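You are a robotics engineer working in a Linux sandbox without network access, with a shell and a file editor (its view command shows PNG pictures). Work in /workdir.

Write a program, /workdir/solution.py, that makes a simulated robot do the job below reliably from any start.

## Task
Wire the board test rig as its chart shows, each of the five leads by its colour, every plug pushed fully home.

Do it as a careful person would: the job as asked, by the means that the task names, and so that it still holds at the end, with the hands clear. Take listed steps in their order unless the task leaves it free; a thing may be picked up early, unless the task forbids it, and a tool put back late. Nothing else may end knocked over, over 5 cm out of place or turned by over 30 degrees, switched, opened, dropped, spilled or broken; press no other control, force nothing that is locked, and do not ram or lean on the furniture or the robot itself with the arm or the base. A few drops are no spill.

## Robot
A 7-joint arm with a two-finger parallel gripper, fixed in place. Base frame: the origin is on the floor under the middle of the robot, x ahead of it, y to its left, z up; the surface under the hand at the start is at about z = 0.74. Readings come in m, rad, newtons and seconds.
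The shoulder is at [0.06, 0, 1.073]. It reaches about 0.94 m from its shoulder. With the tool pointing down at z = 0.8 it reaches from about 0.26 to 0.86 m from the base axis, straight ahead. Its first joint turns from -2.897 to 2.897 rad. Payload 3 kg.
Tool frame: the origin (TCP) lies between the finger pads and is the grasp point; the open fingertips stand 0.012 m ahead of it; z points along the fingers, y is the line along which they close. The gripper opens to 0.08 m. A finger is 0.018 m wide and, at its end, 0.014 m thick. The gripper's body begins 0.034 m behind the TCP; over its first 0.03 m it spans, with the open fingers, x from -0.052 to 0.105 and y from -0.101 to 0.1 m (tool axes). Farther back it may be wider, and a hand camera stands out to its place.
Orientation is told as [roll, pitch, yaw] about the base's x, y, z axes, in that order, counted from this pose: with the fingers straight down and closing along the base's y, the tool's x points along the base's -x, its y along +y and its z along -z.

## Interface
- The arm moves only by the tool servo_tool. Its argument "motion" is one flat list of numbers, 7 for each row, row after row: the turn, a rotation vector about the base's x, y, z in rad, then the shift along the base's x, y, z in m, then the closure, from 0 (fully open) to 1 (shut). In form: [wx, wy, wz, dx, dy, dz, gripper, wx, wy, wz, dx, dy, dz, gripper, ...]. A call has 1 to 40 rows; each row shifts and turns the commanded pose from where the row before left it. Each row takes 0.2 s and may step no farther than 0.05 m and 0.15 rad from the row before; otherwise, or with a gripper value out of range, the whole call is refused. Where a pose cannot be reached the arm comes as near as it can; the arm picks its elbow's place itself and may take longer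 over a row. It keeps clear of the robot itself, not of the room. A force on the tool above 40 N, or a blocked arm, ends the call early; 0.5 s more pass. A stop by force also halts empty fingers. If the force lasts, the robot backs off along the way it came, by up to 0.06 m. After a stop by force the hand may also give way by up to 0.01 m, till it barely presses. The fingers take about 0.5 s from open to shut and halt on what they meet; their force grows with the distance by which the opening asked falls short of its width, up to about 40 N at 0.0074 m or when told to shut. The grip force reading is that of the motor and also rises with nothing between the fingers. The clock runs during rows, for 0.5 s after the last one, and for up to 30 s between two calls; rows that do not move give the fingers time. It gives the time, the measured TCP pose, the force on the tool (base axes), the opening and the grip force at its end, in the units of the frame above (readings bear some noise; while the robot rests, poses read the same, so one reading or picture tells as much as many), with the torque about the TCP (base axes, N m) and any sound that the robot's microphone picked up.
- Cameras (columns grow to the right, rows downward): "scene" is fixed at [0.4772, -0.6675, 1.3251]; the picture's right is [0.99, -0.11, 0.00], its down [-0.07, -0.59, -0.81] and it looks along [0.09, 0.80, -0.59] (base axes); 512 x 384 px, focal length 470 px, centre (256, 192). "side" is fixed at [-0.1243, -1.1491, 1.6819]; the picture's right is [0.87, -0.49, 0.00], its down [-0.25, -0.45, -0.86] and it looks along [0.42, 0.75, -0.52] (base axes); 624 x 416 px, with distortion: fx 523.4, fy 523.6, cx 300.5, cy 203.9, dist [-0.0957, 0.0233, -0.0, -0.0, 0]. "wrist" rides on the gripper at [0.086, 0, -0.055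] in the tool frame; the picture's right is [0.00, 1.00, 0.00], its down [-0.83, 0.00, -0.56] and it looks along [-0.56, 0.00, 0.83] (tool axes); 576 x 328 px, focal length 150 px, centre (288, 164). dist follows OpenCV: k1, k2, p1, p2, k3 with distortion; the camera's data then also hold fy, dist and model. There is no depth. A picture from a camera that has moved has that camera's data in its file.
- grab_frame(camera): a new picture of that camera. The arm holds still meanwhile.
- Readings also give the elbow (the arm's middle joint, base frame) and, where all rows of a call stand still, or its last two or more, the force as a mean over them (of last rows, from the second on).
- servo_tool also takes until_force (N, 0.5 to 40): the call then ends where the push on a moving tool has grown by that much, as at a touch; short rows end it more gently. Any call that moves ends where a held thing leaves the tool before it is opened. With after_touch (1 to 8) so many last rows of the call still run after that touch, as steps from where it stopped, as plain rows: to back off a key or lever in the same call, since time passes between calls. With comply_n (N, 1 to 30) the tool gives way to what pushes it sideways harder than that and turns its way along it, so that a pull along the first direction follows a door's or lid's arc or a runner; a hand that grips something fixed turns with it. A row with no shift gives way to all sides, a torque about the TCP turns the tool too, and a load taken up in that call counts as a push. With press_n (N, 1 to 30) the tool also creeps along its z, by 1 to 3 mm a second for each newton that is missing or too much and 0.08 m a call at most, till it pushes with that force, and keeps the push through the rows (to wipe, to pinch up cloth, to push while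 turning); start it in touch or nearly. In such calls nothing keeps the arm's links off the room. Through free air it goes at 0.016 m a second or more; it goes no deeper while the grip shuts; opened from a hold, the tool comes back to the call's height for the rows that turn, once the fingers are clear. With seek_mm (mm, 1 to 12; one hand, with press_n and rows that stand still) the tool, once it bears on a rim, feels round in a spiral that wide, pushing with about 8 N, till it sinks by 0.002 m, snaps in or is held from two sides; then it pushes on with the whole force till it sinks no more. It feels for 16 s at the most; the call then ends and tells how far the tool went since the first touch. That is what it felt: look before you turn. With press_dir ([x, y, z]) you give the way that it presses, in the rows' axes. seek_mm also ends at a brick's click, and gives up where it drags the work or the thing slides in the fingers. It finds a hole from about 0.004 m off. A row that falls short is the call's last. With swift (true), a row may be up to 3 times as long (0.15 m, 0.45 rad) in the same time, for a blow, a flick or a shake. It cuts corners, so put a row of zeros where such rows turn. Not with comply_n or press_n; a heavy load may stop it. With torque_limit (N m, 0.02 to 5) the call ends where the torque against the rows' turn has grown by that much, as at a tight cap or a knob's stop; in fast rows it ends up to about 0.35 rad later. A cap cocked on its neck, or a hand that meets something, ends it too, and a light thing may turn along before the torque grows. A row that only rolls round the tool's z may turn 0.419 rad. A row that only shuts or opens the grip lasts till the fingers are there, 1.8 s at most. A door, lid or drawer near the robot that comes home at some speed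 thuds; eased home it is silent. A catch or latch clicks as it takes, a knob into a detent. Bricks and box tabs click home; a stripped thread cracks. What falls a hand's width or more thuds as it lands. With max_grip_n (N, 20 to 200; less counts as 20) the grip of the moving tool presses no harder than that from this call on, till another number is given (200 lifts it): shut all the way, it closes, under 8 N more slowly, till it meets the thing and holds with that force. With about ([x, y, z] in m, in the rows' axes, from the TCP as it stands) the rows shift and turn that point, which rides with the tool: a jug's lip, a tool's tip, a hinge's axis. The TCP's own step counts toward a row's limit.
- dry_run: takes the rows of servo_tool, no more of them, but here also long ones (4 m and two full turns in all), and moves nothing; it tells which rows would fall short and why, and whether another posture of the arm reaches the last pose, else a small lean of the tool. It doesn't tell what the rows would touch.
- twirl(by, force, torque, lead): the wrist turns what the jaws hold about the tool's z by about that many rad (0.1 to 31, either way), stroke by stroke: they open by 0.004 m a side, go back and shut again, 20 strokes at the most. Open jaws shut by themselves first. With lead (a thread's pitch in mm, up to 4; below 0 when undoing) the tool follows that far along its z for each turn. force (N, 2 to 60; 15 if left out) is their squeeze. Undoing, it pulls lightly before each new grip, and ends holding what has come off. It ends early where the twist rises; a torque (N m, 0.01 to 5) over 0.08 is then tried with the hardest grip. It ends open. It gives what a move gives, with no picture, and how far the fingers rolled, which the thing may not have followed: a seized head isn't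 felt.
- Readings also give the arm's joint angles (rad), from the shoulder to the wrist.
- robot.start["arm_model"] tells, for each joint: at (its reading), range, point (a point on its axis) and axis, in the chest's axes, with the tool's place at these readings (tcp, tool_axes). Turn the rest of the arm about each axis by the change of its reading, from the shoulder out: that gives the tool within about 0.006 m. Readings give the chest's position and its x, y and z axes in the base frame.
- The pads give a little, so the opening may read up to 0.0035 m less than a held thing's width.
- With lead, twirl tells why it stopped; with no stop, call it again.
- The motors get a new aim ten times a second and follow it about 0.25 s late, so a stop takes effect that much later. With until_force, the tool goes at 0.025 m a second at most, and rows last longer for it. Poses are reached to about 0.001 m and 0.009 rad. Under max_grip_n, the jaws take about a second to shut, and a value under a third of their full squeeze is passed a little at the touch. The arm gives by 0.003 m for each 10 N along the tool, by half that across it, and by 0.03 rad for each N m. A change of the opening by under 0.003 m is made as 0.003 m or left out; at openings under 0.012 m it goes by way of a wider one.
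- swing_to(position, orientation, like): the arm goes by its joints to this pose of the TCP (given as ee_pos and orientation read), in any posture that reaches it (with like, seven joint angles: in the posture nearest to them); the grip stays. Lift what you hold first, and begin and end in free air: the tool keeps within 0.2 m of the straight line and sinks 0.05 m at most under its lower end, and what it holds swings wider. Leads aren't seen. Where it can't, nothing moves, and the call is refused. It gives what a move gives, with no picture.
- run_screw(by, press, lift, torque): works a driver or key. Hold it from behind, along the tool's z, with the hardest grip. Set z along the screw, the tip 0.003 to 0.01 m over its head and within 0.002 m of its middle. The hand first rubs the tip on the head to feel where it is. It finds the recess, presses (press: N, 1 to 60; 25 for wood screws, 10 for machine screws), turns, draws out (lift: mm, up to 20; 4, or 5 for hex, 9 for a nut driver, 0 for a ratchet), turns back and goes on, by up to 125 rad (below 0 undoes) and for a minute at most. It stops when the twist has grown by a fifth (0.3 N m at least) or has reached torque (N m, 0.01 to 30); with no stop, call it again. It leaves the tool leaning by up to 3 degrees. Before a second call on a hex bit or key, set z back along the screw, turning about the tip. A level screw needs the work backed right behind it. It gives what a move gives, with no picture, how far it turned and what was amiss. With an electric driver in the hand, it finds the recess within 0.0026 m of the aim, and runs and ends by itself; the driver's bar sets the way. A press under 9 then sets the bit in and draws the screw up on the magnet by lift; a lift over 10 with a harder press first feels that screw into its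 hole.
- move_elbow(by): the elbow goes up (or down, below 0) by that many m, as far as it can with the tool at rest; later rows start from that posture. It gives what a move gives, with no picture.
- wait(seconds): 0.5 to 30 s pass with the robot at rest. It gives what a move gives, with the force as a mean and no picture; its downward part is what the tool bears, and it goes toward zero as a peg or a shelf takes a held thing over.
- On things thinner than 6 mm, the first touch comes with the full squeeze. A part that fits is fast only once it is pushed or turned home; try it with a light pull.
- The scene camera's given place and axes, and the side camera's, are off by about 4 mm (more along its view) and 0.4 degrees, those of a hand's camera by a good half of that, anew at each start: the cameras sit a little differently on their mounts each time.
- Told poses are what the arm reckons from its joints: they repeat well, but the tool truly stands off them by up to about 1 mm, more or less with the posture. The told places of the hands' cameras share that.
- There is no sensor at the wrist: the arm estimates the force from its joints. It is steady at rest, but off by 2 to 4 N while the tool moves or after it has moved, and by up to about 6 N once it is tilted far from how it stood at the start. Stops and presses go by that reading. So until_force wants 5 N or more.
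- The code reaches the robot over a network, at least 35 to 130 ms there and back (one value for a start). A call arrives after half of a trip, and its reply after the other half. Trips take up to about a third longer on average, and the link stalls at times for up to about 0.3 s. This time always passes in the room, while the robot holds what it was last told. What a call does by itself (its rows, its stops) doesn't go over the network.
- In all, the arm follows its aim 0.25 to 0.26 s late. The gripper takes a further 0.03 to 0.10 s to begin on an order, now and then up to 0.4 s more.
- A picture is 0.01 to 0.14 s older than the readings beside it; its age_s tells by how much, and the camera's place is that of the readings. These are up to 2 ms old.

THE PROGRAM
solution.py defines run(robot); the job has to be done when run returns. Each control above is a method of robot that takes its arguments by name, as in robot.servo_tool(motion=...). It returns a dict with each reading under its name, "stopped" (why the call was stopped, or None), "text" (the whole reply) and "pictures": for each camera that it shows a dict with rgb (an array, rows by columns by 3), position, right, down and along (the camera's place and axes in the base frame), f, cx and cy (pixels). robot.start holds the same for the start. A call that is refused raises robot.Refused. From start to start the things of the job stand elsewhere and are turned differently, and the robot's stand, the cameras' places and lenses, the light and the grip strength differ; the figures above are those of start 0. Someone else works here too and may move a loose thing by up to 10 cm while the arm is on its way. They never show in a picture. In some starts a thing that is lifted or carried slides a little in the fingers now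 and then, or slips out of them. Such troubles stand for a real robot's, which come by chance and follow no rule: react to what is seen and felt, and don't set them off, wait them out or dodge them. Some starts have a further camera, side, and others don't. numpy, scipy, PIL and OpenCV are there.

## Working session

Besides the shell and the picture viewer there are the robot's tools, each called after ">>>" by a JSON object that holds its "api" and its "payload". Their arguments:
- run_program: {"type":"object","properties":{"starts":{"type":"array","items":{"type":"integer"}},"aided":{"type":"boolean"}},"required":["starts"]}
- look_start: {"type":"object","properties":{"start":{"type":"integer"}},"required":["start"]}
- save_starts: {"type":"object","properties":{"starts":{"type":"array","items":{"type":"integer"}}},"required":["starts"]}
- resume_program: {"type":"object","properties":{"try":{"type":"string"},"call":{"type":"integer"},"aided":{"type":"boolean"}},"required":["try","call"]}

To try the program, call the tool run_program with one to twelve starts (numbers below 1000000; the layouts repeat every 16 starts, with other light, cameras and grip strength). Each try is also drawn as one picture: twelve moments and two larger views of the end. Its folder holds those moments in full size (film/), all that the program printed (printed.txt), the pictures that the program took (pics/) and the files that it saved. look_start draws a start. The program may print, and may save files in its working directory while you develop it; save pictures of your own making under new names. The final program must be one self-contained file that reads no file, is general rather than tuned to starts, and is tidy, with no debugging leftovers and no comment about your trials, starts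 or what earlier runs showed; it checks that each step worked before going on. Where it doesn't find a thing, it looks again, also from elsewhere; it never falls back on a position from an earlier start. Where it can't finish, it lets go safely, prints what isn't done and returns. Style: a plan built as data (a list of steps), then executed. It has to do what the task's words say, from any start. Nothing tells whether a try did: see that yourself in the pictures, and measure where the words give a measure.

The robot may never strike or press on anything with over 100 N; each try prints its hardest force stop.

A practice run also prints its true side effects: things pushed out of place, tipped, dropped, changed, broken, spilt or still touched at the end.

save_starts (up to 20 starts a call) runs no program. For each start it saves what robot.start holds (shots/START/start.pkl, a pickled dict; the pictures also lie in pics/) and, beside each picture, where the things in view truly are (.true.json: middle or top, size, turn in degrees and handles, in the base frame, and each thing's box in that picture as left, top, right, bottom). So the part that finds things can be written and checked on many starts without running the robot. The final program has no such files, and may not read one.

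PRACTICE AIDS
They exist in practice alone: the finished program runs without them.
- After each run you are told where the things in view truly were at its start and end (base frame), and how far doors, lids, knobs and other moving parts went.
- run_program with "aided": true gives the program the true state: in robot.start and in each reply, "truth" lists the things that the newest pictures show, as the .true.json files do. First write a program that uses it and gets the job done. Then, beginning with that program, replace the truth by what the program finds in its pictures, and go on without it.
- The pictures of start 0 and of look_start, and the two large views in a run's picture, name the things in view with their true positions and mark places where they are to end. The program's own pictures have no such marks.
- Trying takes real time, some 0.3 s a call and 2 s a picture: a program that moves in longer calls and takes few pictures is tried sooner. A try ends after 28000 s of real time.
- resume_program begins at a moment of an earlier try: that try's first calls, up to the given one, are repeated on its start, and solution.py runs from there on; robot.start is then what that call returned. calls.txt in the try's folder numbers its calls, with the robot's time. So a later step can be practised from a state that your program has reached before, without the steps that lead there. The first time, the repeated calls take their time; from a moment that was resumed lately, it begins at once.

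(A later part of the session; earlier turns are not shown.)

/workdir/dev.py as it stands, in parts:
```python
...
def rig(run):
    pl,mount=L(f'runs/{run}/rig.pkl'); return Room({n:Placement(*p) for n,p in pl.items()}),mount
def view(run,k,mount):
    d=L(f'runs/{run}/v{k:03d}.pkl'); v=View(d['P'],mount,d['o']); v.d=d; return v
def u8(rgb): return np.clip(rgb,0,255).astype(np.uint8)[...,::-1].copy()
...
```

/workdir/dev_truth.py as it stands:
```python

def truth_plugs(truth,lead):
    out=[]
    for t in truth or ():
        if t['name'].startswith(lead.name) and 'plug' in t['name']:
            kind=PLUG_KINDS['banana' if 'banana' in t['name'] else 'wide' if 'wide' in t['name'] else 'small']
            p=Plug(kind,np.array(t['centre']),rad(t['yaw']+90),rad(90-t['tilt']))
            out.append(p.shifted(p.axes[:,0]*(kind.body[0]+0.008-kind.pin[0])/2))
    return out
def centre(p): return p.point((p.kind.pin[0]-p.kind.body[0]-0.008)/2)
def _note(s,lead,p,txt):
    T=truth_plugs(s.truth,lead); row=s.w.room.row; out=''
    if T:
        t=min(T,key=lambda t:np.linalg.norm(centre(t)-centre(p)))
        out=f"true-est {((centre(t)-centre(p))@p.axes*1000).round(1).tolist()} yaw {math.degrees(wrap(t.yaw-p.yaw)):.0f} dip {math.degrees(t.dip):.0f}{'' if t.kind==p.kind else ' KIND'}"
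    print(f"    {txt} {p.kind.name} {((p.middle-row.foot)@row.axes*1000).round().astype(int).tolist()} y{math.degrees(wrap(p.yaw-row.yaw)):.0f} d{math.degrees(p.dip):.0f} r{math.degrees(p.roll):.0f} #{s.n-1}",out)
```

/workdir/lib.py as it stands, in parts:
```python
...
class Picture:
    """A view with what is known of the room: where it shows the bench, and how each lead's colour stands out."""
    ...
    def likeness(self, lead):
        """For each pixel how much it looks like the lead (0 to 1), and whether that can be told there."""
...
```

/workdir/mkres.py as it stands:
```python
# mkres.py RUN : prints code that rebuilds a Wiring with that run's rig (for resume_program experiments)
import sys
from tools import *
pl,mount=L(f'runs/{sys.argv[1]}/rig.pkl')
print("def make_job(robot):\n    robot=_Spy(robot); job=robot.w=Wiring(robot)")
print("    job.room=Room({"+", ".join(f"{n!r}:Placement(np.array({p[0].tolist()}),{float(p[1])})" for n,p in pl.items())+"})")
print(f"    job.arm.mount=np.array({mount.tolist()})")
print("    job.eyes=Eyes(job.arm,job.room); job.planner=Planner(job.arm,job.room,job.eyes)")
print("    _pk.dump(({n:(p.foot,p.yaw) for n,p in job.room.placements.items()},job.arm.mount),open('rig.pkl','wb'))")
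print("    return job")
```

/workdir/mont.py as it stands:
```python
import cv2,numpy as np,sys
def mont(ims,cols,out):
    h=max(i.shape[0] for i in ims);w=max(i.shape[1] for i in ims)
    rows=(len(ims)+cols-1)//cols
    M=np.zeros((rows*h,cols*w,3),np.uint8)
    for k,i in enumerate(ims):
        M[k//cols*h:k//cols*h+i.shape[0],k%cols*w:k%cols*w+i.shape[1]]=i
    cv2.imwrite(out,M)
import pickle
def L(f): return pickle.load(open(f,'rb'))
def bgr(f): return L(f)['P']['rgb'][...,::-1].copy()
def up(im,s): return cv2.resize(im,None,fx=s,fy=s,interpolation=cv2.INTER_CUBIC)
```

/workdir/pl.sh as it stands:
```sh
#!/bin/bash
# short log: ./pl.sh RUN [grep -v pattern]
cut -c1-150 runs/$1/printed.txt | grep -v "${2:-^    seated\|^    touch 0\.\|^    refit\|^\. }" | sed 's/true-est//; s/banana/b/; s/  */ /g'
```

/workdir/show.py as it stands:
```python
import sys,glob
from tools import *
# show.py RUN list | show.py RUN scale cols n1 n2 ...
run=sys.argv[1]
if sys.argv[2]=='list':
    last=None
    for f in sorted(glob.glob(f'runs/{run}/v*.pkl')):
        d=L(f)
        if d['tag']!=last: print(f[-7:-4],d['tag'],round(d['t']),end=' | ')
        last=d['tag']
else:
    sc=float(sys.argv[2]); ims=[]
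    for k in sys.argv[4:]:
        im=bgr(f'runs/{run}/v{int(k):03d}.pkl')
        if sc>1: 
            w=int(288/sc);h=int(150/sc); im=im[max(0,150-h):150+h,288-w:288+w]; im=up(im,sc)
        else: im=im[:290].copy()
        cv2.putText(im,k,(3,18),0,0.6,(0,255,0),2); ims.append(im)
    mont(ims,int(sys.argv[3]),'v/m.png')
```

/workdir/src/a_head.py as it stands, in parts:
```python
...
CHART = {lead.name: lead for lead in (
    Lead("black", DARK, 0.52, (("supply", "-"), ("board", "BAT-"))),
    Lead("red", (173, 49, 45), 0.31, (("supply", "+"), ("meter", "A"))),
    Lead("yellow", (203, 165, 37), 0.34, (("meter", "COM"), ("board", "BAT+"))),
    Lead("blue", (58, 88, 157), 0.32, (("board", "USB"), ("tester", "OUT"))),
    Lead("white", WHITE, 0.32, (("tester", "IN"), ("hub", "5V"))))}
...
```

```bash
cd /workdir; ./pl.sh 017_start9 '^    seated\|^    touch 0\.\|^    refit\|^\. \|grip 0.011[0-9]\|grip 0.01[25]' | awk '/^connect (blue|white|yellow)/{s=1} /^connect (red|black)|^set_|^inspect/{s=0} !s' | head -170
```

```text
survey 0.0
RIG [0.6666 0.1397 0.7401] -0.1
connect black 0 87.0
 find 0.89 b [-85, -41, 6] y-96 d0 r0 #25 [0.2, -0.4, 0.4] yaw -0 dip 0
 find 0.88 b [-43, -44, 6] y-91 d0 r0 #25 [0.7, -0.7, 0.4] yaw 0 dip 0
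 try False 0 0
 try False 0 0
 try False 0 0
 try False 0 0
 shift grasp b 0.0 1 0 [14. 0. 7.65]
 aside [-150. 210. 6.] 0
 find 0.89 b [-43, -44, 6] y-91 d0 r0 #33 [0.2, -0.4, 0.4] yaw -0 dip 0
 try False 0 0
 try False 0 0
 shift grasp b 0.0 5 0 [5. 0. 7.65]
 aside [-150. 150. 6.] 0
 find 0.88 b [-169, 154, 6] y-140 d0 r0 #41 [1.6, -0.4, 0.4] yaw -0 dip 0
 find 0.67 b [-168, 155, 6] y40 d0 r0 #41 [-9.3, 0.5, 0.4] yaw 180 dip 0
 try True 0 0
 touch -0.0
 in hand 0.0115 - sw -0 b [-29, 188, 26] y-0 d0 r0 #43 [-8.7, 0.4, 0.8] yaw -180 dip -1
 push -3.1:0 -1.4:0 1.3:2 2.8:5 4.9:7 6.4:11 7.9:15 7.9:22 8.0:29 8.1:31 | side [2. 1.1] [-7. 3.]
 push -3.1:0 0.1:0 2.0:3 3.6:6 5.4:9 6.7:12 7.9:17 8.0:23 8.0:30 | side [3.1 0. ] [-7. 3.]
 push -3.0:0 -0.2:0 2.2:1 4.2:4 5.8:8 7.0:12 7.9:17 8.0:24 7.8:30 | side [2.5 0.2] [-8. 4.]
 push -3.4:0 -0.3:1 2.3:1 3.8:4 5.5:7 6.9:11 8.2:17 8.2:23 8.2:31 | side [ 1.9 -0.6] [-8. 5.]
 push -3.3:0 -1.1:-1 2.4:0 3.5:4 6.0:8 6.8:10 7.9:16 7.9:22 8.0:29 8.0:32 | side [ 2.2 -0.1] [-8. 3.]
 push -2.5:0 0.1:0 3.1:1 4.5:5 5.8:8 7.0:12 8.1:17 8.1:24 7.9:30 | side [ 1.7 -0.7] [-8. 3.]
 push -2.8:0 0.3:0 2.8:1 4.6:3 5.6:6 6.7:11 8.1:16 8.1:22 8.1:29 7.9:31 | side [ 1.9 -1. ] [-7. 4.]
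 push -3.6:0 -1.0:1 2.3:1 4.3:4 5.6:8 6.5:11 7.7:14 8.0:21 8.2:29 8.2:31 | side [1.9 0. ] [-8. 4.]
 push -2.7:0 -0.2:0 2.8:1 4.7:5 5.7:8 7.0:12 8.3:16 8.3:23 8.4:31 | side [ 1.5 -0.1] [-11. 5.]
 push -2.5:0 -0.1:0 3.0:0 4.5:3 6.1:7 7.0:10 8.3:16 8.3:24 8.3:29 8.3:31 | side [ 2.1 -0.2] [-8. 3.]
 push -2.7:0 0.3:-1 2.8:0 4.4:3 5.8:6 6.7:10 8.2:15 8.2:23 8.2:29 8.2:31 | side [ 1.9 -0.6] [-8. 6.]
Trouble in step ('connect', 'black', 0): the plug did not go in
 aside [-90. 150. 6.] -60
connect black 0 426.1
 find 0.70 b [-170, 208, 6] y-135 d0 r0 #50 [1.8, 0.3, 0.4] yaw -1 dip 0
 try True 320 0
 try True 344 0
 shift grasp b 0.0 23 20 [ 1.2767 0. 11.1112]
 aside [-210. 180. 6.] 30
 find 0.87 b [-211, 175, 6] y-117 d0 r0 #58 [0.7, -0.3, 0.4] yaw 0 dip 0
 try True 0 0
 touch 1.9
 in hand 0.0112 - sw -0 b [-28, 188, 26] y-0 d-0 r0 #60 [-0.2, 0.8, 0.5] yaw -1 dip 0
 push -2.6:0 -0.5:1 2.1:3 4.1:7 7.1:7 8.1:10 9.3:15 13.6:13 13.7:20 13.7:22 | side [ 0.1 -0.1] [-6. 3.]
 push 14.0:0 14.1:6 14.1:13 14.2:22 | side [0.2 0.2] [-9. 4.]
set_aside black (-150, 290, 0) 559.7
 find 0.58 b [-92, 148, 9] y121 d21 r39 #67 [-0.5, 2.6, 0.1] yaw 6 dip 13
 find 0.57 b [-92, 148, 9] y121 d21 r38 #78 [-0.6, 2.5, 0.0] yaw 6 dip 13
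Trouble in step ('set_aside', 'black', (-150, 290, 0)): the plug was not found
set_aside black (-150, 290, 0) 669.0
 find 0.58 b [-92, 148, 9] y121 d21 r39 #88 [-0.4, 2.5, -0.1] yaw 6 dip 13
 find 0.58 b [-92, 148, 9] y121 d22 r39 #99 [-0.5, 2.8, 0.2] yaw 6 dip 13
 shift grasp cable 0.16500000000000004 126 0 [8. 0. 7.1]
 grip 0.0025 31.9
 aside [-150. 300. 2.] 120
connect red 0 1271.6
 find 0.55 b [-187, 193, 6] y-133 d0 r0 #166 [1.1, -0.2, 0.4] yaw -1 dip 0
 find 0.62 b [-196, 210, 10] y-163 d10 r-1 #166 [1.0, 0.1, -1.4] yaw 1 dip 9
 find 0.53 b [-187, 193, 6] y-132 d0 r0 #169 [1.0, -0.3, 0.4] yaw -2 dip 0
 find 0.61 b [-196, 210, 10] y-163 d10 r-7 #169 [1.0, 0.1, -1.2] yaw 1 dip 9
 find 0.55 b [-187, 193, 6] y-133 d0 r0 #180 [1.1, -0.3, 0.4] yaw -1 dip 0
Trouble in step ('connect', 'red', 0): the plug was not found
connect red 0 1372.5
 find 0.54 b [-187, 193, 6] y-133 d0 r0 #187 [1.2, -0.4, 0.4] yaw -1 dip 0
 find 0.60 b [-196, 210, 10] y-163 d10 r-7 #187 [1.2, 0.2, -1.9] yaw 1 dip 9
 find 0.55 b [-187, 193, 6] y-133 d0 r0 #190 [0.9, -0.4, 0.4] yaw -1 dip 0
 find 0.60 b [-196, 210, 10] y-163 d9 r-1 #190 [1.1, -0.1, -1.3] yaw 1 dip 9
 find 0.53 b [-187, 193, 6] y-133 d0 r0 #201 [1.0, -0.4, 0.4] yaw -1 dip 0
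Trouble in step ('connect', 'red', 0): the plug was not found
connect red 1 1479.0
 find 0.55 b [-187, 193, 6] y-133 d0 r0 #208 [1.1, -0.5, 0.4] yaw -1 dip 0
 find 0.61 b [-196, 210, 10] y-163 d10 r-7 #208 [1.2, 0.1, -1.7] yaw 1 dip 9
 find 0.53 b [-187, 193, 6] y-133 d0 r0 #211 [1.0, -0.4, 0.4] yaw -1 dip 0
 find 0.60 b [-196, 210, 10] y-163 d10 r-1 #211 [1.2, -0.1, -1.2] yaw 1 dip 9
 find 0.53 b [-187, 193, 6] y-133 d0 r0 #222 [1.2, -0.5, 0.4] yaw -1 dip 0
Trouble in step ('connect', 'red', 1): the plug was not found
connect red 1 1586.1
 find 0.55 b [-187, 193, 6] y-133 d0 r0 #229 [0.9, -0.4, 0.4] yaw -1 dip 0
 find 0.60 b [-196, 210, 10] y-163 d10 r-0 #229 [1.2, -0.1, -1.0] yaw 1 dip 9
 find 0.55 b [-187, 193, 6] y-133 d0 r0 #232 [1.1, -0.5, 0.4] yaw -1 dip 0
 find 0.60 b [-196, 210, 10] y-163 d10 r-0 #232 [1.3, -0.1, -1.4] yaw 1 dip 9
 find 0.54 b [-187, 193, 6] y-133 d0 r0 #243 [0.9, -0.5, 0.4] yaw -1 dip 0
 find 0.61 b [-196, 210, 10] y-163 d10 r-0 #243 [1.3, -0.2, -1.1] yaw 1 dip 9
 find 0.54 b [-187, 193, 6] y-133 d0 r0 #246 [1.2, -0.5, 0.4] yaw -1 dip 0
 find 0.60 b [-196, 210, 10] y-163 d10 r-0 #246 [1.2, -0.2, -1.5] yaw 1 dip 9
Trouble in step ('connect', 'red', 1): the plug was not found
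connect black 0 1 1867.8
 find 0.57 b [-64, 157, 7] y-15 d3 r17 #271 [-16.6, 0.8, 0.3] yaw 165 dip 0
 find 0.55 b [-63, 157, 6] y-15 d0 r0 #282 [-17.0, 0.7, 2.4] yaw 165 dip 0
 find 0.26 b [7, -327, 16] y-111 d32 r7 #285 [-359.8, -281.2, -197.0] yaw -99 dip 0
 shift grasp cable 0.020000000000000004 63 0 [8. 0. 7.1]
 grip 0.0025 31.4
 aside [-120. -150. 2.] 0
 find 0.73 b [-52, -117, 12] y40 d31 r22 #295 [-1.1, 0.8, 0.8] yaw -128 dip 25
 try True 0 0
 in hand 0.0112 BAT- sw -0 b [25, -148, 72] y-180 d90 r0 #297 [0.6, -0.9, 1.2] yaw -87 dip 80
 push -2.9:0 -0.1:-0 0.7:7 0.8:12 0.8:18 0.8:23 | side [ 0.4 -0.4] [ 3. -0.]
 push -2.9:0 -0.1:2 0.7:7 0.8:13 1.0:20 1.0:23 | side [-0.2 0.4] [3. 0.]
 push -2.9:0 0.2:0 0.7:6 0.7:13 0.7:20 0.7:22 | side [-0.4 0.6] [1. 2.]
 push -3.4:0 -0.1:0 0.8:6 0.8:13 0.9:19 0.9:21 | side [0.1 0.8] [1. 2.]
 push -3.5:0 -0.5:1 0.9:5 1.1:13 1.1:20 1.1:20 1.1:25 | side [0.2 0.4] [1. 3.]
 push -2.2:0 0.1:0 0.8:7 1.0:12 1.1:19 1.2:22 | side [0.3 0.1] [3. 1.]
 push -3.0:0 0.5:0 1.4:5 1.8:11 4.8:11 5.8:16 6.2:22 6.5:28 6.7:31 | side [ 0.2 -0.6] [ 2. -2.]
 push -2.9:0 0.7:1 1.0:7 1.1:12 1.2:18 1.2:23 | side [0.5 0.6] [1. 1.]
 push -3.0:0 0.1:0 0.5:5 0.6:12 0.6:19 0.8:24 | side [-0.2 0.6] [2. 0.]
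 push -3.1:0 -0.5:-0 0.8:4 1.0:12 1.1:18 1.2:21 1.2:23 | side [0.3 0.5] [2. 0.]
 push -3.4:0 -1.1:0 1.3:4 1.8:9 5.0:7 6.4:10 6.8:18 7.0:23 8.0:30 8.2:30 8.3:32 | side [-1.1 -0.2] [ 0. -1.]
Trouble in step ('connect', 'black', 0, 1): the plug did not go in
 aside [-180. -150. 6.] -150
connect black 0 1 2216.6
 find 0.61 b [-177, -148, 6] y-139 d0 r0 #304 [1.0, -0.4, 2.4] yaw -140 dip 7
 find 0.16 b [4, -329, 23] y-88 d66 r18 #315 [-64.5, -224.4, -110.6] yaw 169 dip 7
 find 0.61 b [-177, -147, 6] y-139 d0 r0 #318 [1.1, -0.2, 2.4] yaw -140 dip 7
Trouble in step ('connect', 'black', 0, 1): the plug was not found
inspect 2333.1
 look white n2 0.70 out 0.5
 look white n2 0.64 out 0.5
 look blue n2 0.75 out 0.5
 look blue n2 0.75 out 0.5
 look yellow n2 0.80 out 0.5
 look yellow n2 0.79 out 0.0
 look black n2 0.61 out -0.5
stand_clear 2389.9
Not done: black lead in board BAT-; red lead in supply +; red lead in meter A
END 2395.8 
```

View /workdir/runs/017_start9/film.png

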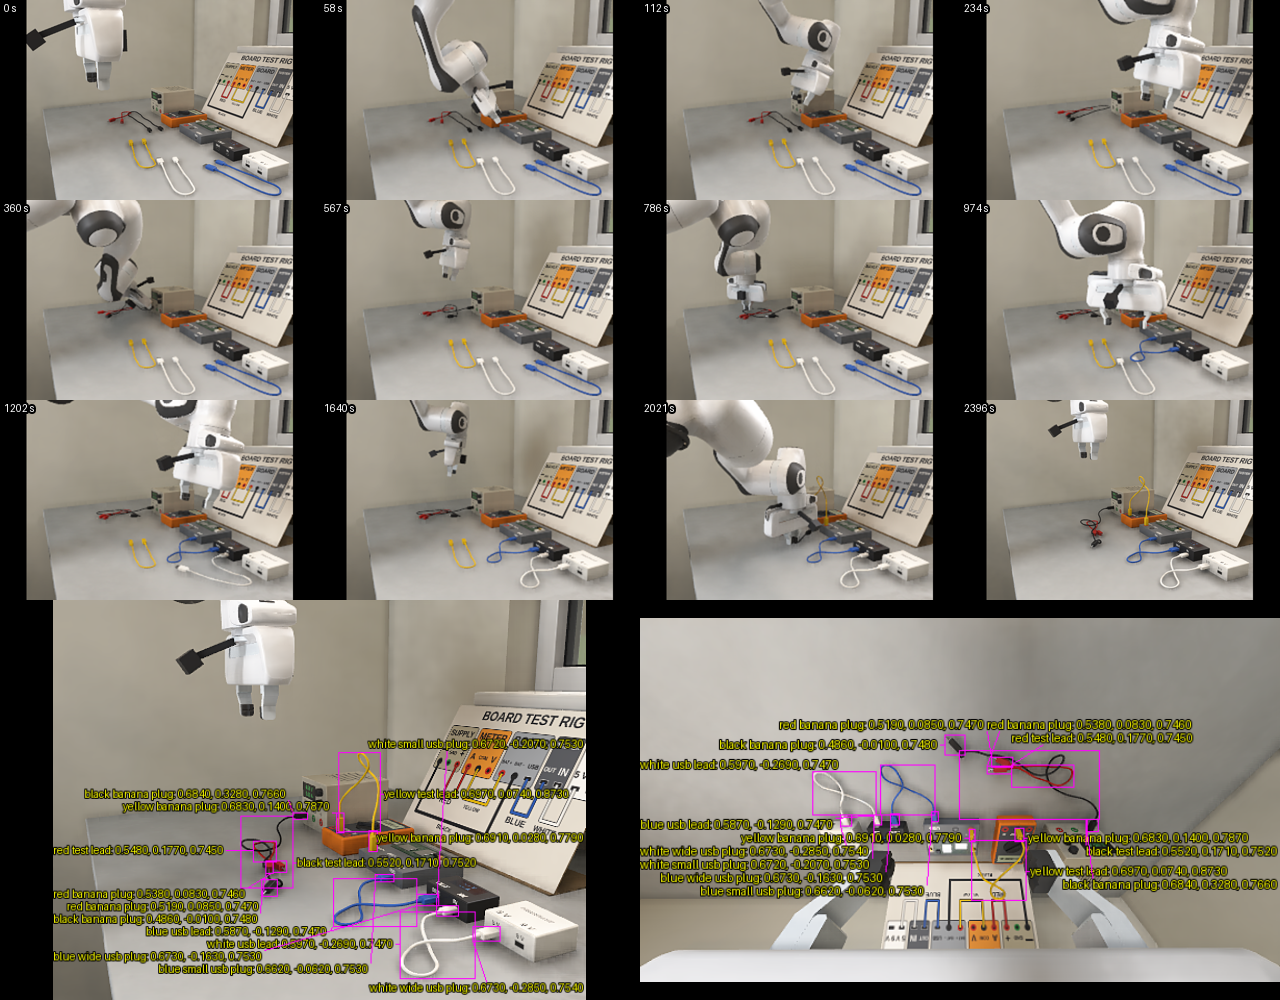

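```bash
cd /workdir; python3 show.py 017_start9 3 3 65 66 67 164 165 166 269 270 271 302 303 304; python3 -c "
import cv2; im=cv2.imread('v/m.png'); cv2.imwrite('v/m.png',cv2.resize(im,None,fx=0.7,fy=0.7,interpolation=cv2.INTER_AREA))"; for s in 2 4 5; do echo == $s; ./pl.sh 017_start$s '^    seated\|^    touch -*0\.\|^    refit\|^\. \|grip 0.011[0-9]\|grip 0.01[25]\|try\|push [0-9]\|look\|find 0.[89]\|push -\|in hand' | tr '\n' ';'; echo; done
```

```text
== 2
survey 0.0;RIG [0.5135 0.57 0.7402] 45.0;connect black 0 92.6; shift grasp b 0.0 30 20 [ 0.1481 0. 14.2122]; grip 0.0109 35.9; aside [-150. 180. 6.] 0; find 0.78 b [-172, 183, 5] y179 d0 r0 #33 [1.2, 0.1, 0.4] yaw 0 dip 0; shift grasp b 0.0 1 0 [14. 0. 7.65]; aside [-240. 180. 6.] 0; find 0.79 b [-238, 180, 5] y-171 d0 r0 #41 [0.7, 0.2, 0.4] yaw 0 dip 0;set_aside black (-150, 290, 0) 316.2; find 0.78 b [-124, -84, 5] y-102 d0 r0 #50 [0.5, -0.4, 0.4] yaw 2 dip 2; shift grasp b 0.0 3 0 [14. 0. 7.65]; touch 3.9; aside [-210. 240. 6.] 0;connect blue 0 1 391.8;connect white 0 1 548.6;connect red 0 712.0;connect red 1 794.9;connect yellow 1 888.9; shift grasp b 0.0 2 160 [-9.734 0. 14.1894]; touch 3.1; aside [-180. -90. 6.] 30;Trouble in step ('connect', 'yellow', 1): stopped in row 6: the force on the tool changed by as much as was asked; the commanded pose now lies on the ; aside [-150. -30. 6.] 60;connect yellow 1 957.7; shift grasp b 0.0 13 160 [-17.2515 0. 16.9256]; grip 0.0109 36.0; aside [-180. -150. 6.] 30;connect yellow 0 1117.2; shift grasp cable 0.04 67 0 [8. 0. 7.1]; grip 0.0024 35.8; aside [-90. -30. 2.] -30; shift grasp b 0.0 0 180 [-14. 0. 7.65]; aside [-210. -0. 6.] 0;connect black 0 1 1330.2; find 0.79 b [-217, 204, 5] y-163 d0 r0 #160 [1.1, 0.2, 0.4] yaw 0 dip 0;inspect 1439.1;Trouble in step ('inspect',):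 there is no way to the plug;inspect 1515.4;Trouble in step ('inspect',): there is no way to the plug;stand_clear 1593.4;Not done: black lead in supply -; red lead in supply +;END 1594.3 ;
== 4
survey 0.0;RIG [0.443 0.57 0.7404] 44.9;connect black 0 91.7;set_aside black (-150, 290, 0) 176.3; shift grasp b 0.0 1 0 [14. 0. 7.65]; aside [-180. 270. 6.] 0;connect blue 0 1 250.1;connect white 0 1 401.2; find 0.70 small [-99, -339, 4] y112 d0 r0 #60 [1.0, 0.1, -0.0] yaw -0 dip 0; shift grasp cable 0.03 63 0 [8. 0. 7.1]; grip 0.0029 28.7; aside [-150. -360. 2.] 0;connect red 0 620.1;connect red 1 700.5;connect yellow 1 791.7;connect yellow 0 877.7;connect black 0 1 958.4;inspect 1062.1;stand_clear 1120.5;All ten plugs are home.;END 1129.2 ;
== 5
survey 0.0;RIG [0.4788 0.6052 0.7404] 44.9;connect black 0 89.2;set_aside black (-150, 290, 0) 170.2; shift grasp b 0.0 1 0 [14. 0. 7.65]; aside [-150. 240. 6.] 0;connect blue 0 1 244.9;connect white 0 1 387.9;connect red 0 539.1;connect red 1 618.7;connect yellow 1 706.9;connect yellow 0 792.3; aside [-210. -60. 6.] 0;connect black 0 1 930.0;inspect 1033.2;stand_clear 1094.0;All ten plugs are home.;END 1095.3 ;
```

View /workdir/v/m.png

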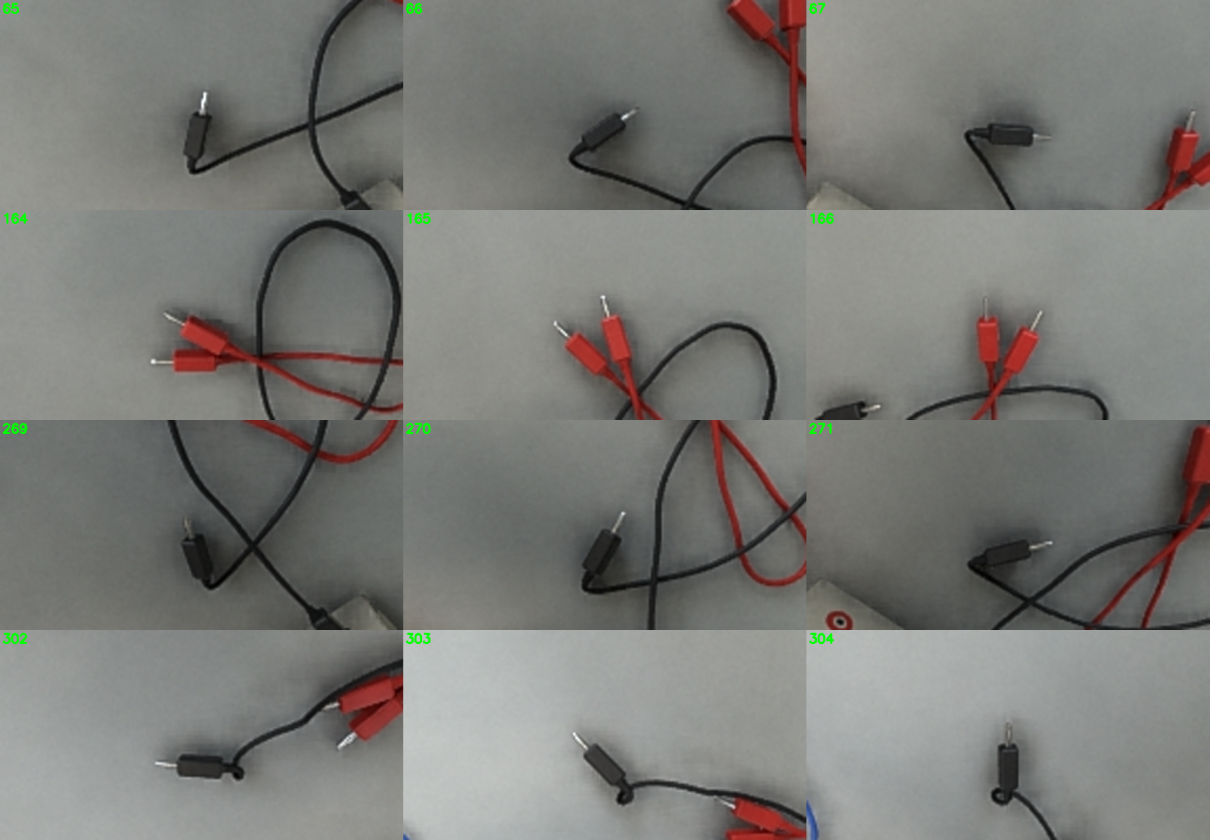

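```bash
cd /workdir; ./pl.sh 017_start2 '^\. \|push 1\?[0-9]' | awk '/^connect yellow 1/{s=1} s' | head -75; grep -h "push\|in hand" runs/017_start[45]/printed.txt | cut -c1-130 | sed 's/true-est//; s/banana/b/; s/  */ /g' | awk '/in hand/{printf "%s %s %s %s %s %s %s|",$4,$(NF-6),$(NF-5),$(NF-4),$(NF-2),$(NF),""} /push/{n=split($0,a,"|"); m=split(a[1],b," "); mx=0; for(i=2;i<m-1;i++){split(b[i],c,":"); if(c[2]>mx)mx=c[2]}; printf " %s..%s max %s;",b[2],b[m],mx; if(b[2]!~/^-/)print ""}'
```

```text
connect yellow 1 888.9
 find 0.92 b [-94, 23, 5] y80 d0 r0 #112 [2.2, -0.0, 0.4] yaw -0 dip 0
 find 0.88 b [-52, 16, 5] y79 d0 r0 #112 [1.1, 0.1, 0.4] yaw 1 dip 0
 try False 0 0
 try False 0 0
 try False 0 0
 try False 0 0
 shift grasp b 0.0 2 160 [-9.734 0. 14.1894]
 refit 0.87 0.88 b [-52, 16, 5] y80 d0 r0 #113 [1.1, -0.2, 0.4] yaw 0 dip 0
 touch 3.1
 grip 0.0112 36.0
 aside [-180. -90. 6.] 30
Trouble in step ('connect', 'yellow', 1): stopped in row 6: the force on the tool changed by as much as was asked; the commanded pose now lies on the 
 aside [-150. -30. 6.] 60
connect yellow 1 957.7
 find 0.93 b [-101, 18, 5] y84 d0 r0 #120 [0.6, -0.1, 0.4] yaw 0 dip 0
 find 0.87 b [-64, 8, 5] y85 d0 r0 #120 [2.4, 0.8, 0.4] yaw 1 dip 0
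 try False 32 0
 try False 10 0
 try True 59 0
 try True 38 0
 shift grasp b 0.0 13 160 [-17.2515 0. 16.9256]
 refit 0.82 0.84 b [-65, 9, 5] y86 d0 r0 #121 [1.9, 0.6, 0.4] yaw 1 dip 0
 touch 0.4
 grip 0.0109 36.0
 aside [-180. -150. 6.] 30
 find 0.94 b [-181, -146, 8] y120 d4 r0 #128 [0.7, 0.3, -0.5] yaw 0 dip 3
 find 0.95 b [-126, -128, 5] y76 d0 r0 #128 [0.5, 0.5, 0.4] yaw 0 dip 0
 try True 0 0
 refit 0.95 0.95 b [-126, -128, 5] y76 d0 r0 #129 [0.3, 0.5, 0.4] yaw 0 dip 0
 touch 0.3
 grip 0.0112 36.3
 in hand 0.0112 BAT+ sw -0 b [25, -115, 71] y180 d90 r0 #130 [1.5, 0.3, 1.0] yaw 1 dip 88
 push -2.6:0 -0.2:-1 1.7:1 3.4:3 6.7:3 7.7:6 8.7:10 9.5:14 13.6:12 13.7:17 13.7:20 13.7:22 | side [ 0. -0.7] [-2. 5.]
connect yellow 0 1117.2
 find 0.91 b [-13, -178, 15] y-174 d33 r7 #136 [0.9, -0.2, 1.0] yaw 34 dip 32
 try False 146 0
 try False 143 0
 shift grasp cable 0.04 67 0 [8. 0. 7.1]
 grip 0.0024 35.8
 aside [-90. -30. 2.] -30
 find 0.96 b [-82, -50, 10] y137 d10 r29 #143 [0.3, -0.2, 0.2] yaw 13 dip 9
 try False 0 0
 try False 0 0
 shift grasp b 0.0 0 180 [-14. 0. 7.65]
 refit 0.92 0.94 b [-82, -50, 10] y137 d9 r31 #144 [0.3, -0.4, 0.1] yaw 12 dip 9
 grip 0.0112 35.9
 aside [-210. -0. 6.] 0
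 find 0.96 b [-181, -32, 9] y131 d14 r7 #151 [1.2, -0.1, -0.5] yaw 180 dip 13
 try True 0 0
 refit 0.98 0.96 b [-181, -32, 9] y132 d15 r8 #152 [0.9, -0.1, -0.3] yaw 180 dip 13
 grip 0.0112 35.8
 in hand 0.0112 COM sw 45 b [18, -1, 79] y-135 d90 r0 #153 [1.3, 0.0, 0.4] yaw 178 dip 86
 push -3.3:0 -0.1:1 1.3:4 3.9:4 7.4:4 7.4:9 8.5:12 9.4:17 14.2:12 14.2:21 14.2:21 14.3:22 | side [ 0. -0.3] [-6. 1.]
connect black 0 1 1330.2
 find 0.79 b [-217, 204, 5] y-163 d0 r0 #160 [1.1, 0.2, 0.4] yaw 0 dip 0
 try True 0 0
 refit 0.80 0.79 b [-218, 204, 5] y-163 d0 r0 #161 [0.8, 0.3, 0.4] yaw 0 dip 0
 touch 0.3
 grip 0.0112 36.3
 in hand 0.0112 BAT- sw -0 b [26, -150, 72] y180 d90 r0 #162 [1.1, -0.2, 1.1] yaw 1 dip 88
 push -2.7:0 -0.1:0 0.6:5 2.7:5 4.9:6 7.7:7 8.5:11 9.1:15 13.8:11 13.8:17 13.9:20 13.9:22 | side [-0.4 -0.9] [-1. 4.]
inspect 1439.1
 look white n0 -1.00 out 12.0
 look white n0 -1.00 out 12.0
 look white n2 0.63 out 0.0
 look blue n2 0.75 out 0.5
 look blue n2 0.72 out 0.5
 look black n2 0.60 out -0.5
 look yellow n2 0.54 out 2.5
 look yellow n2 0.68 out 0.0
 look red n2 0.65 out 0.5
 look red n2 0.76 out 0.5
 look black n2 0.37 out 2.0
 look black n3 0.36 out 2.5
- [0.3, 0.0, 0.1] -0 0 | -2.9:0..13.7:21 max 14; 14.0:0..14.3:21 max 9;
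USB [0.6, 0.1, -0.0] 0 0 | -3.0:0..6.4:24 max 11; 7.0:0..7.6:22 max 11;
OUT [-0.1, 0.7, 0.5] -0 -1 | -2.3:0..9.5:24 max 21; 10.0:0..10.3:22 max 8;
5V [0.5, 0.2, -1.1] 0 0 | -3.1:0..9.4:21 max 14; 10.0:0..10.5:24 max 7;
IN [1.0, 0.1, 0.8] 1 -1 | -3.3:0..7.0:27 max 14; 7.0:0..7.3:22 max 7;
+ [0.5, -0.3, -0.1] 0 0 | -3.4:0..14.0:22 max 14; 14.0:0..14.2:22 max 6;
A [0.7, -0.4, 1.0] -0 90 | -2.2:0..14.2:21 max 16; 14.0:0..14.3:21 max 16;
BAT+ [0.9, -0.1, 0.7] -1 88 | -2.9:0..13.9:24 max 17; 14.0:0..14.4:22 max 19;
COM [1.8, 0.4, -0.9] -2 83 | -2.6:0..15.3:22 max 28; 14.0:0..14.3:21 max 12;
BAT- [0.5, -0.3, 0.5] -0 89 | -2.6:0..13.9:22 max 20; 14.0:0..14.2:22 max 17;
- [0.3, 1.5, 0.6] 0 0 | -2.8:0..13.4:22 max 15; 14.0:0..14.2:25 max 7;
OUT [0.8, 0.7, -0.3] 1 0 | -3.4:0..9.6:24 max 15; 10.0:0..10.3:23 max 12;
USB [0.5, 0.1, 0.1] 1 0 | -3.4:0..6.6:22 max 14; 7.0:0..7.3:22 max 7;
IN [0.4, 1.4, 0.2] 1 -2 | -2.7:0..7.3:25 max 17; 7.0:0..7.3:21 max 0;
5V [1.0, 0.9, -1.1] 0 -4 | -3.2:0..9.5:24 max 15; 10.0:0..10.4:22 max 0;
+ [0.3, 0.1, 0.8] -1 1 | -3.5:0..13.3:23 max 12; 14.0:0..14.0:22 max 6;
A [0.9, -0.3, 1.5] 0 90 | -2.7:0..14.0:21 max 16; 14.0:0..14.3:21 max 13;
BAT+ [1.0, -0.4, 0.8] -1 90 | -2.9:0..14.2:22 max 16; 14.0:0..14.4:22 max 15;
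COM [0.8, -0.3, -1.2] 89 83 | -2.7:0..16.9:21 max 30; 14.0:0..14.4:22 max 16;
BAT- [0.8, -0.8, 0.4] 0 87 | -3.9:0..13.8:22 max 17; 14.0:0..14.2:22 max 17;
 10.0:0..10.4:24 max 11;
```

View /workdir/runs/017_start2/film.png

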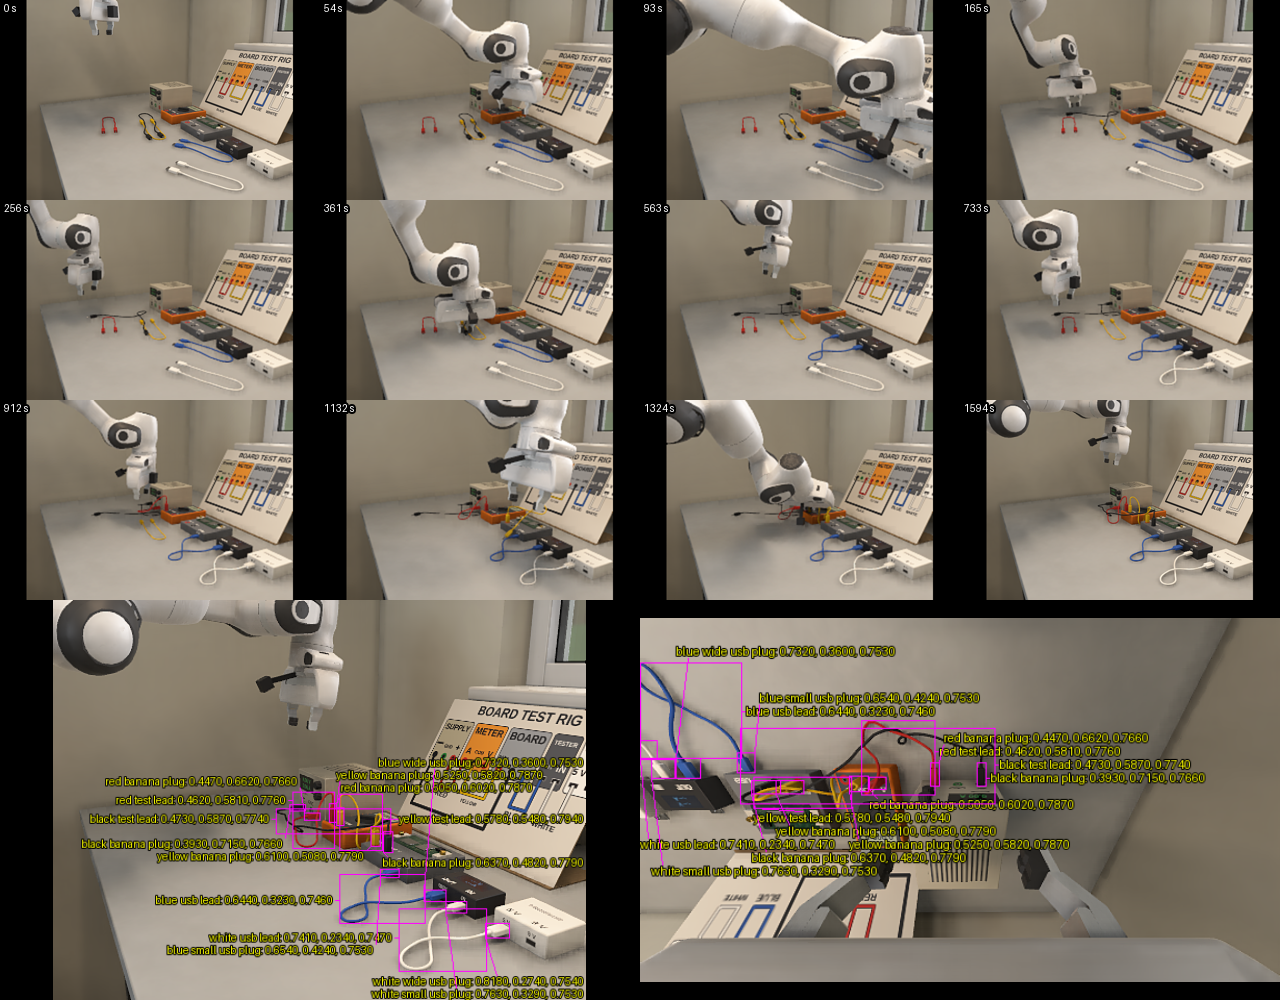

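```bash
cd /workdir; tail -12 runs/017_start2/calls.txt | tr '\n' ';'; python3 - <<'E'
from tools import *
import glob
for f in sorted(glob.glob('runs/017_start2/v*.pkl'))[-26:]:
    d=L(f); print(f[-7:-4],d['tag'],np.round(d['p'],2),np.round(d['ori'],2),np.round(d['q'],2))
print(L('shots/0/start.pkl')['arm_model'] if glob.glob('shots/0/start.pkl') else '')
E
python3 show.py 017_start2 3 3 172 173 174 >/dev/null
```

```text
1272 1584.5 s servo_tool;1273 1585.3 s servo_tool;1274 1585.5 s grab_frame;1275 1585.8 s dry_run;1276 1588.2 s servo_tool;1277 1589.0 s servo_tool;1278 1589.2 s grab_frame;1279 1589.4 s dry_run;1280 1590.7 s servo_tool;1281 1592.1 s servo_tool;1282 1593.4 s servo_tool;1283 1594.3 s servo_tool;159 find black [0.23 0.58 0.86] [0.   0.46 0.78] [ 0.82  0.74  0.49  1.61 -0.12  1.27  0.54]
160 find black [0.22 0.54 0.86] [0.   0.08 1.57] [ 0.71  0.48  0.59  2.09 -0.42  0.76  0.01]
161 hover black [0.22 0.57 0.8 ] [0.   0.79 1.07] [ 0.96  1.08  0.44  1.2  -0.2   1.71  0.32]
162 hand black [0.63 0.48 0.82] [ 0.   -0.79  0.78] [ 0.63  0.88 -0.    1.81 -0.34 -0.34  0.21]
163 check tester [0.75 0.35 0.84] [-0.01  0.16  0.26] [ 0.43  1.36  0.11  0.43 -0.09  1.51  0.22]
164 check tester [0.75 0.35 0.84] [-0.01  0.16  1.31] [ 0.49  1.14  0.01  0.84 -0.14  1.27 -0.77]
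165 check board [0.66 0.43 0.84] [-0.    0.16  0.26] [ 0.63  0.97 -0.04  1.14  0.09  1.19  0.31]
166 check board [0.66 0.43 0.84] [-0.01  0.16  1.31] [ 0.62  0.94  0.04  1.19 -0.14  1.13 -0.59]
167 check board [0.58 0.48 0.85] [-0.   -0.49  0.26] [ 1.13  0.7  -0.39  1.88 -0.15  0.2   0.75]
168 check board [0.61 0.45 0.85] [-0.   -0.49  1.31] [ 0.12  0.77  0.58  1.84 -0.16  0.26 -0.68]
169 check meter [0.47 0.58 0.86] [-0.01 -0.49  0.26] [ 1.44  0.72 -0.49  1.83 -0.15  0.33  0.98]
170 check meter [0.5  0.55 0.86] [-0.01 -0.48  1.3 ] [ 0.44  0.69  0.44  1.92 -0.17  0.17 -0.41]
171 check supply [0.41 0.69 0.88] [-0.01  0.16  0.26] [1.02 1.08 0.11 0.84 0.01 1.33 0.81]
172 check supply [0.42 0.68 0.88] [-0.    0.16  1.31] [ 1.02  1.14  0.18  0.72 -0.19  1.44 -0.16]
173 check supply [0.42 0.69 0.87] [-0.    0.16  0.78] [ 1.03  1.22  0.14  0.61 -0.09  1.47  0.32]
174 check tester [0.75 0.35 0.84] [0.   0.16 0.26] [ 0.46  1.3  -0.02  0.53  0.05  1.46  0.19]
175 check tester [0.75 0.35 0.84] [0.   0.16 1.31] [ 0.48  1.15  0.03  0.81 -0.14  1.29 -0.76]
176 check board [0.66 0.43 0.84] [0.   0.16 0.26] [ 0.62  0.96 -0.02  1.15  0.08  1.17  0.31]
177 check board [0.65 0.43 0.84] [0.   0.16 1.3 ] [ 0.59  0.95  0.09  1.19 -0.18  1.14 -0.57]
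178 check board [0.58 0.48 0.85] [ 0.   -0.49  0.26] [ 1.12  0.69 -0.38  1.88 -0.16  0.2   0.77]
179 check board [0.61 0.45 0.85] [ 0.   -0.49  1.31] [ 0.1   0.78  0.59  1.84 -0.18  0.27 -0.66]
180 check meter [0.47 0.58 0.86] [ 0.01 -0.49  0.26] [ 1.4   0.7  -0.45  1.83 -0.2   0.32  1.01]
181 check meter [0.5  0.55 0.86] [ 0.   -0.49  1.31] [ 0.39  0.7   0.49  1.92 -0.22  0.17 -0.39]
182 check supply [0.41 0.69 0.88] [0.   0.16 0.26] [ 1.    1.08  0.15  0.85 -0.02  1.32  0.82]
183 check supply [0.42 0.68 0.88] [0.   0.15 1.31] [ 1.01  1.14  0.22  0.73 -0.22  1.43 -0.15]
184 check supply [0.41 0.69 0.87] [0.   0.15 0.78] [ 1.01  1.19  0.18  0.67 -0.12  1.43  0.34]
{'at': [0.01623, -0.05027, 0.01955, 2.3431, 0.00122, 0.84875, 0.03491], 'range': [[-2.86234, 2.86234], [-1.72788, 1.72788], [-2.86234, 2.86234], [0.10472, 3.03687], [-2.86234, 2.86234], [-0.57596, 3.12414], [-3.64774, 2.07694]], 'point': [[0.06, 0.0, 0.0], [0.06, 0.0, 0.0], [0.0441, -0.0003, 0.3156], [0.1265, 0.0027, 0.3197], [0.469, 0.0148, 0.1278], [0.469, 0.0148, 0.1278], [0.5569, 0.0179, 0.0208]], 'axis': [[0.0, 0.0, 1.0], [-0.0162, 0.9999, 0.0], [-0.0502, -0.0008, 0.9987], [-0.0358, 0.9994, -0.001], [0.75, 0.0262, -0.661], [-0.035, 0.9994, -0.0001], [0.0, -0.0001, -1.0]], 'slides': [False, False, False, False, False, False, False], 'tcp': [0.5569, 0.0179, -0.0792], 'tool_axes': [[-1.0, -0.0002, 0.0], [-0.0002, 1.0, -0.0001], [0.0, -0.0001, -1.0]]}
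```

```bash
cd /workdir; cat > t_v.py <<'E'
from dev import *
import sys
# t_v.py RUN lead n... : picture crop + likeness
run=sys.argv[1]; lead=CHART[sys.argv[2]]; room,mount=rig(run); ims=[];ls=[]
for k in sys.argv[3:]:
    v=view(run,int(k),mount); p=Picture(v,room); l,kn=p.likeness(lead)
    ims.append(up(u8(v.rgb)[90:230,200:376],2)); x=np.dstack([l*230]*3); x[~kn,0]=120; ls.append(up(u8(x)[90:230,200:376],2))
mont(ims+ls,len(ims),'v/m.png')
E
python3 t_v.py 017_start2 black 171 172 173 160
```

```text
(no output)
```

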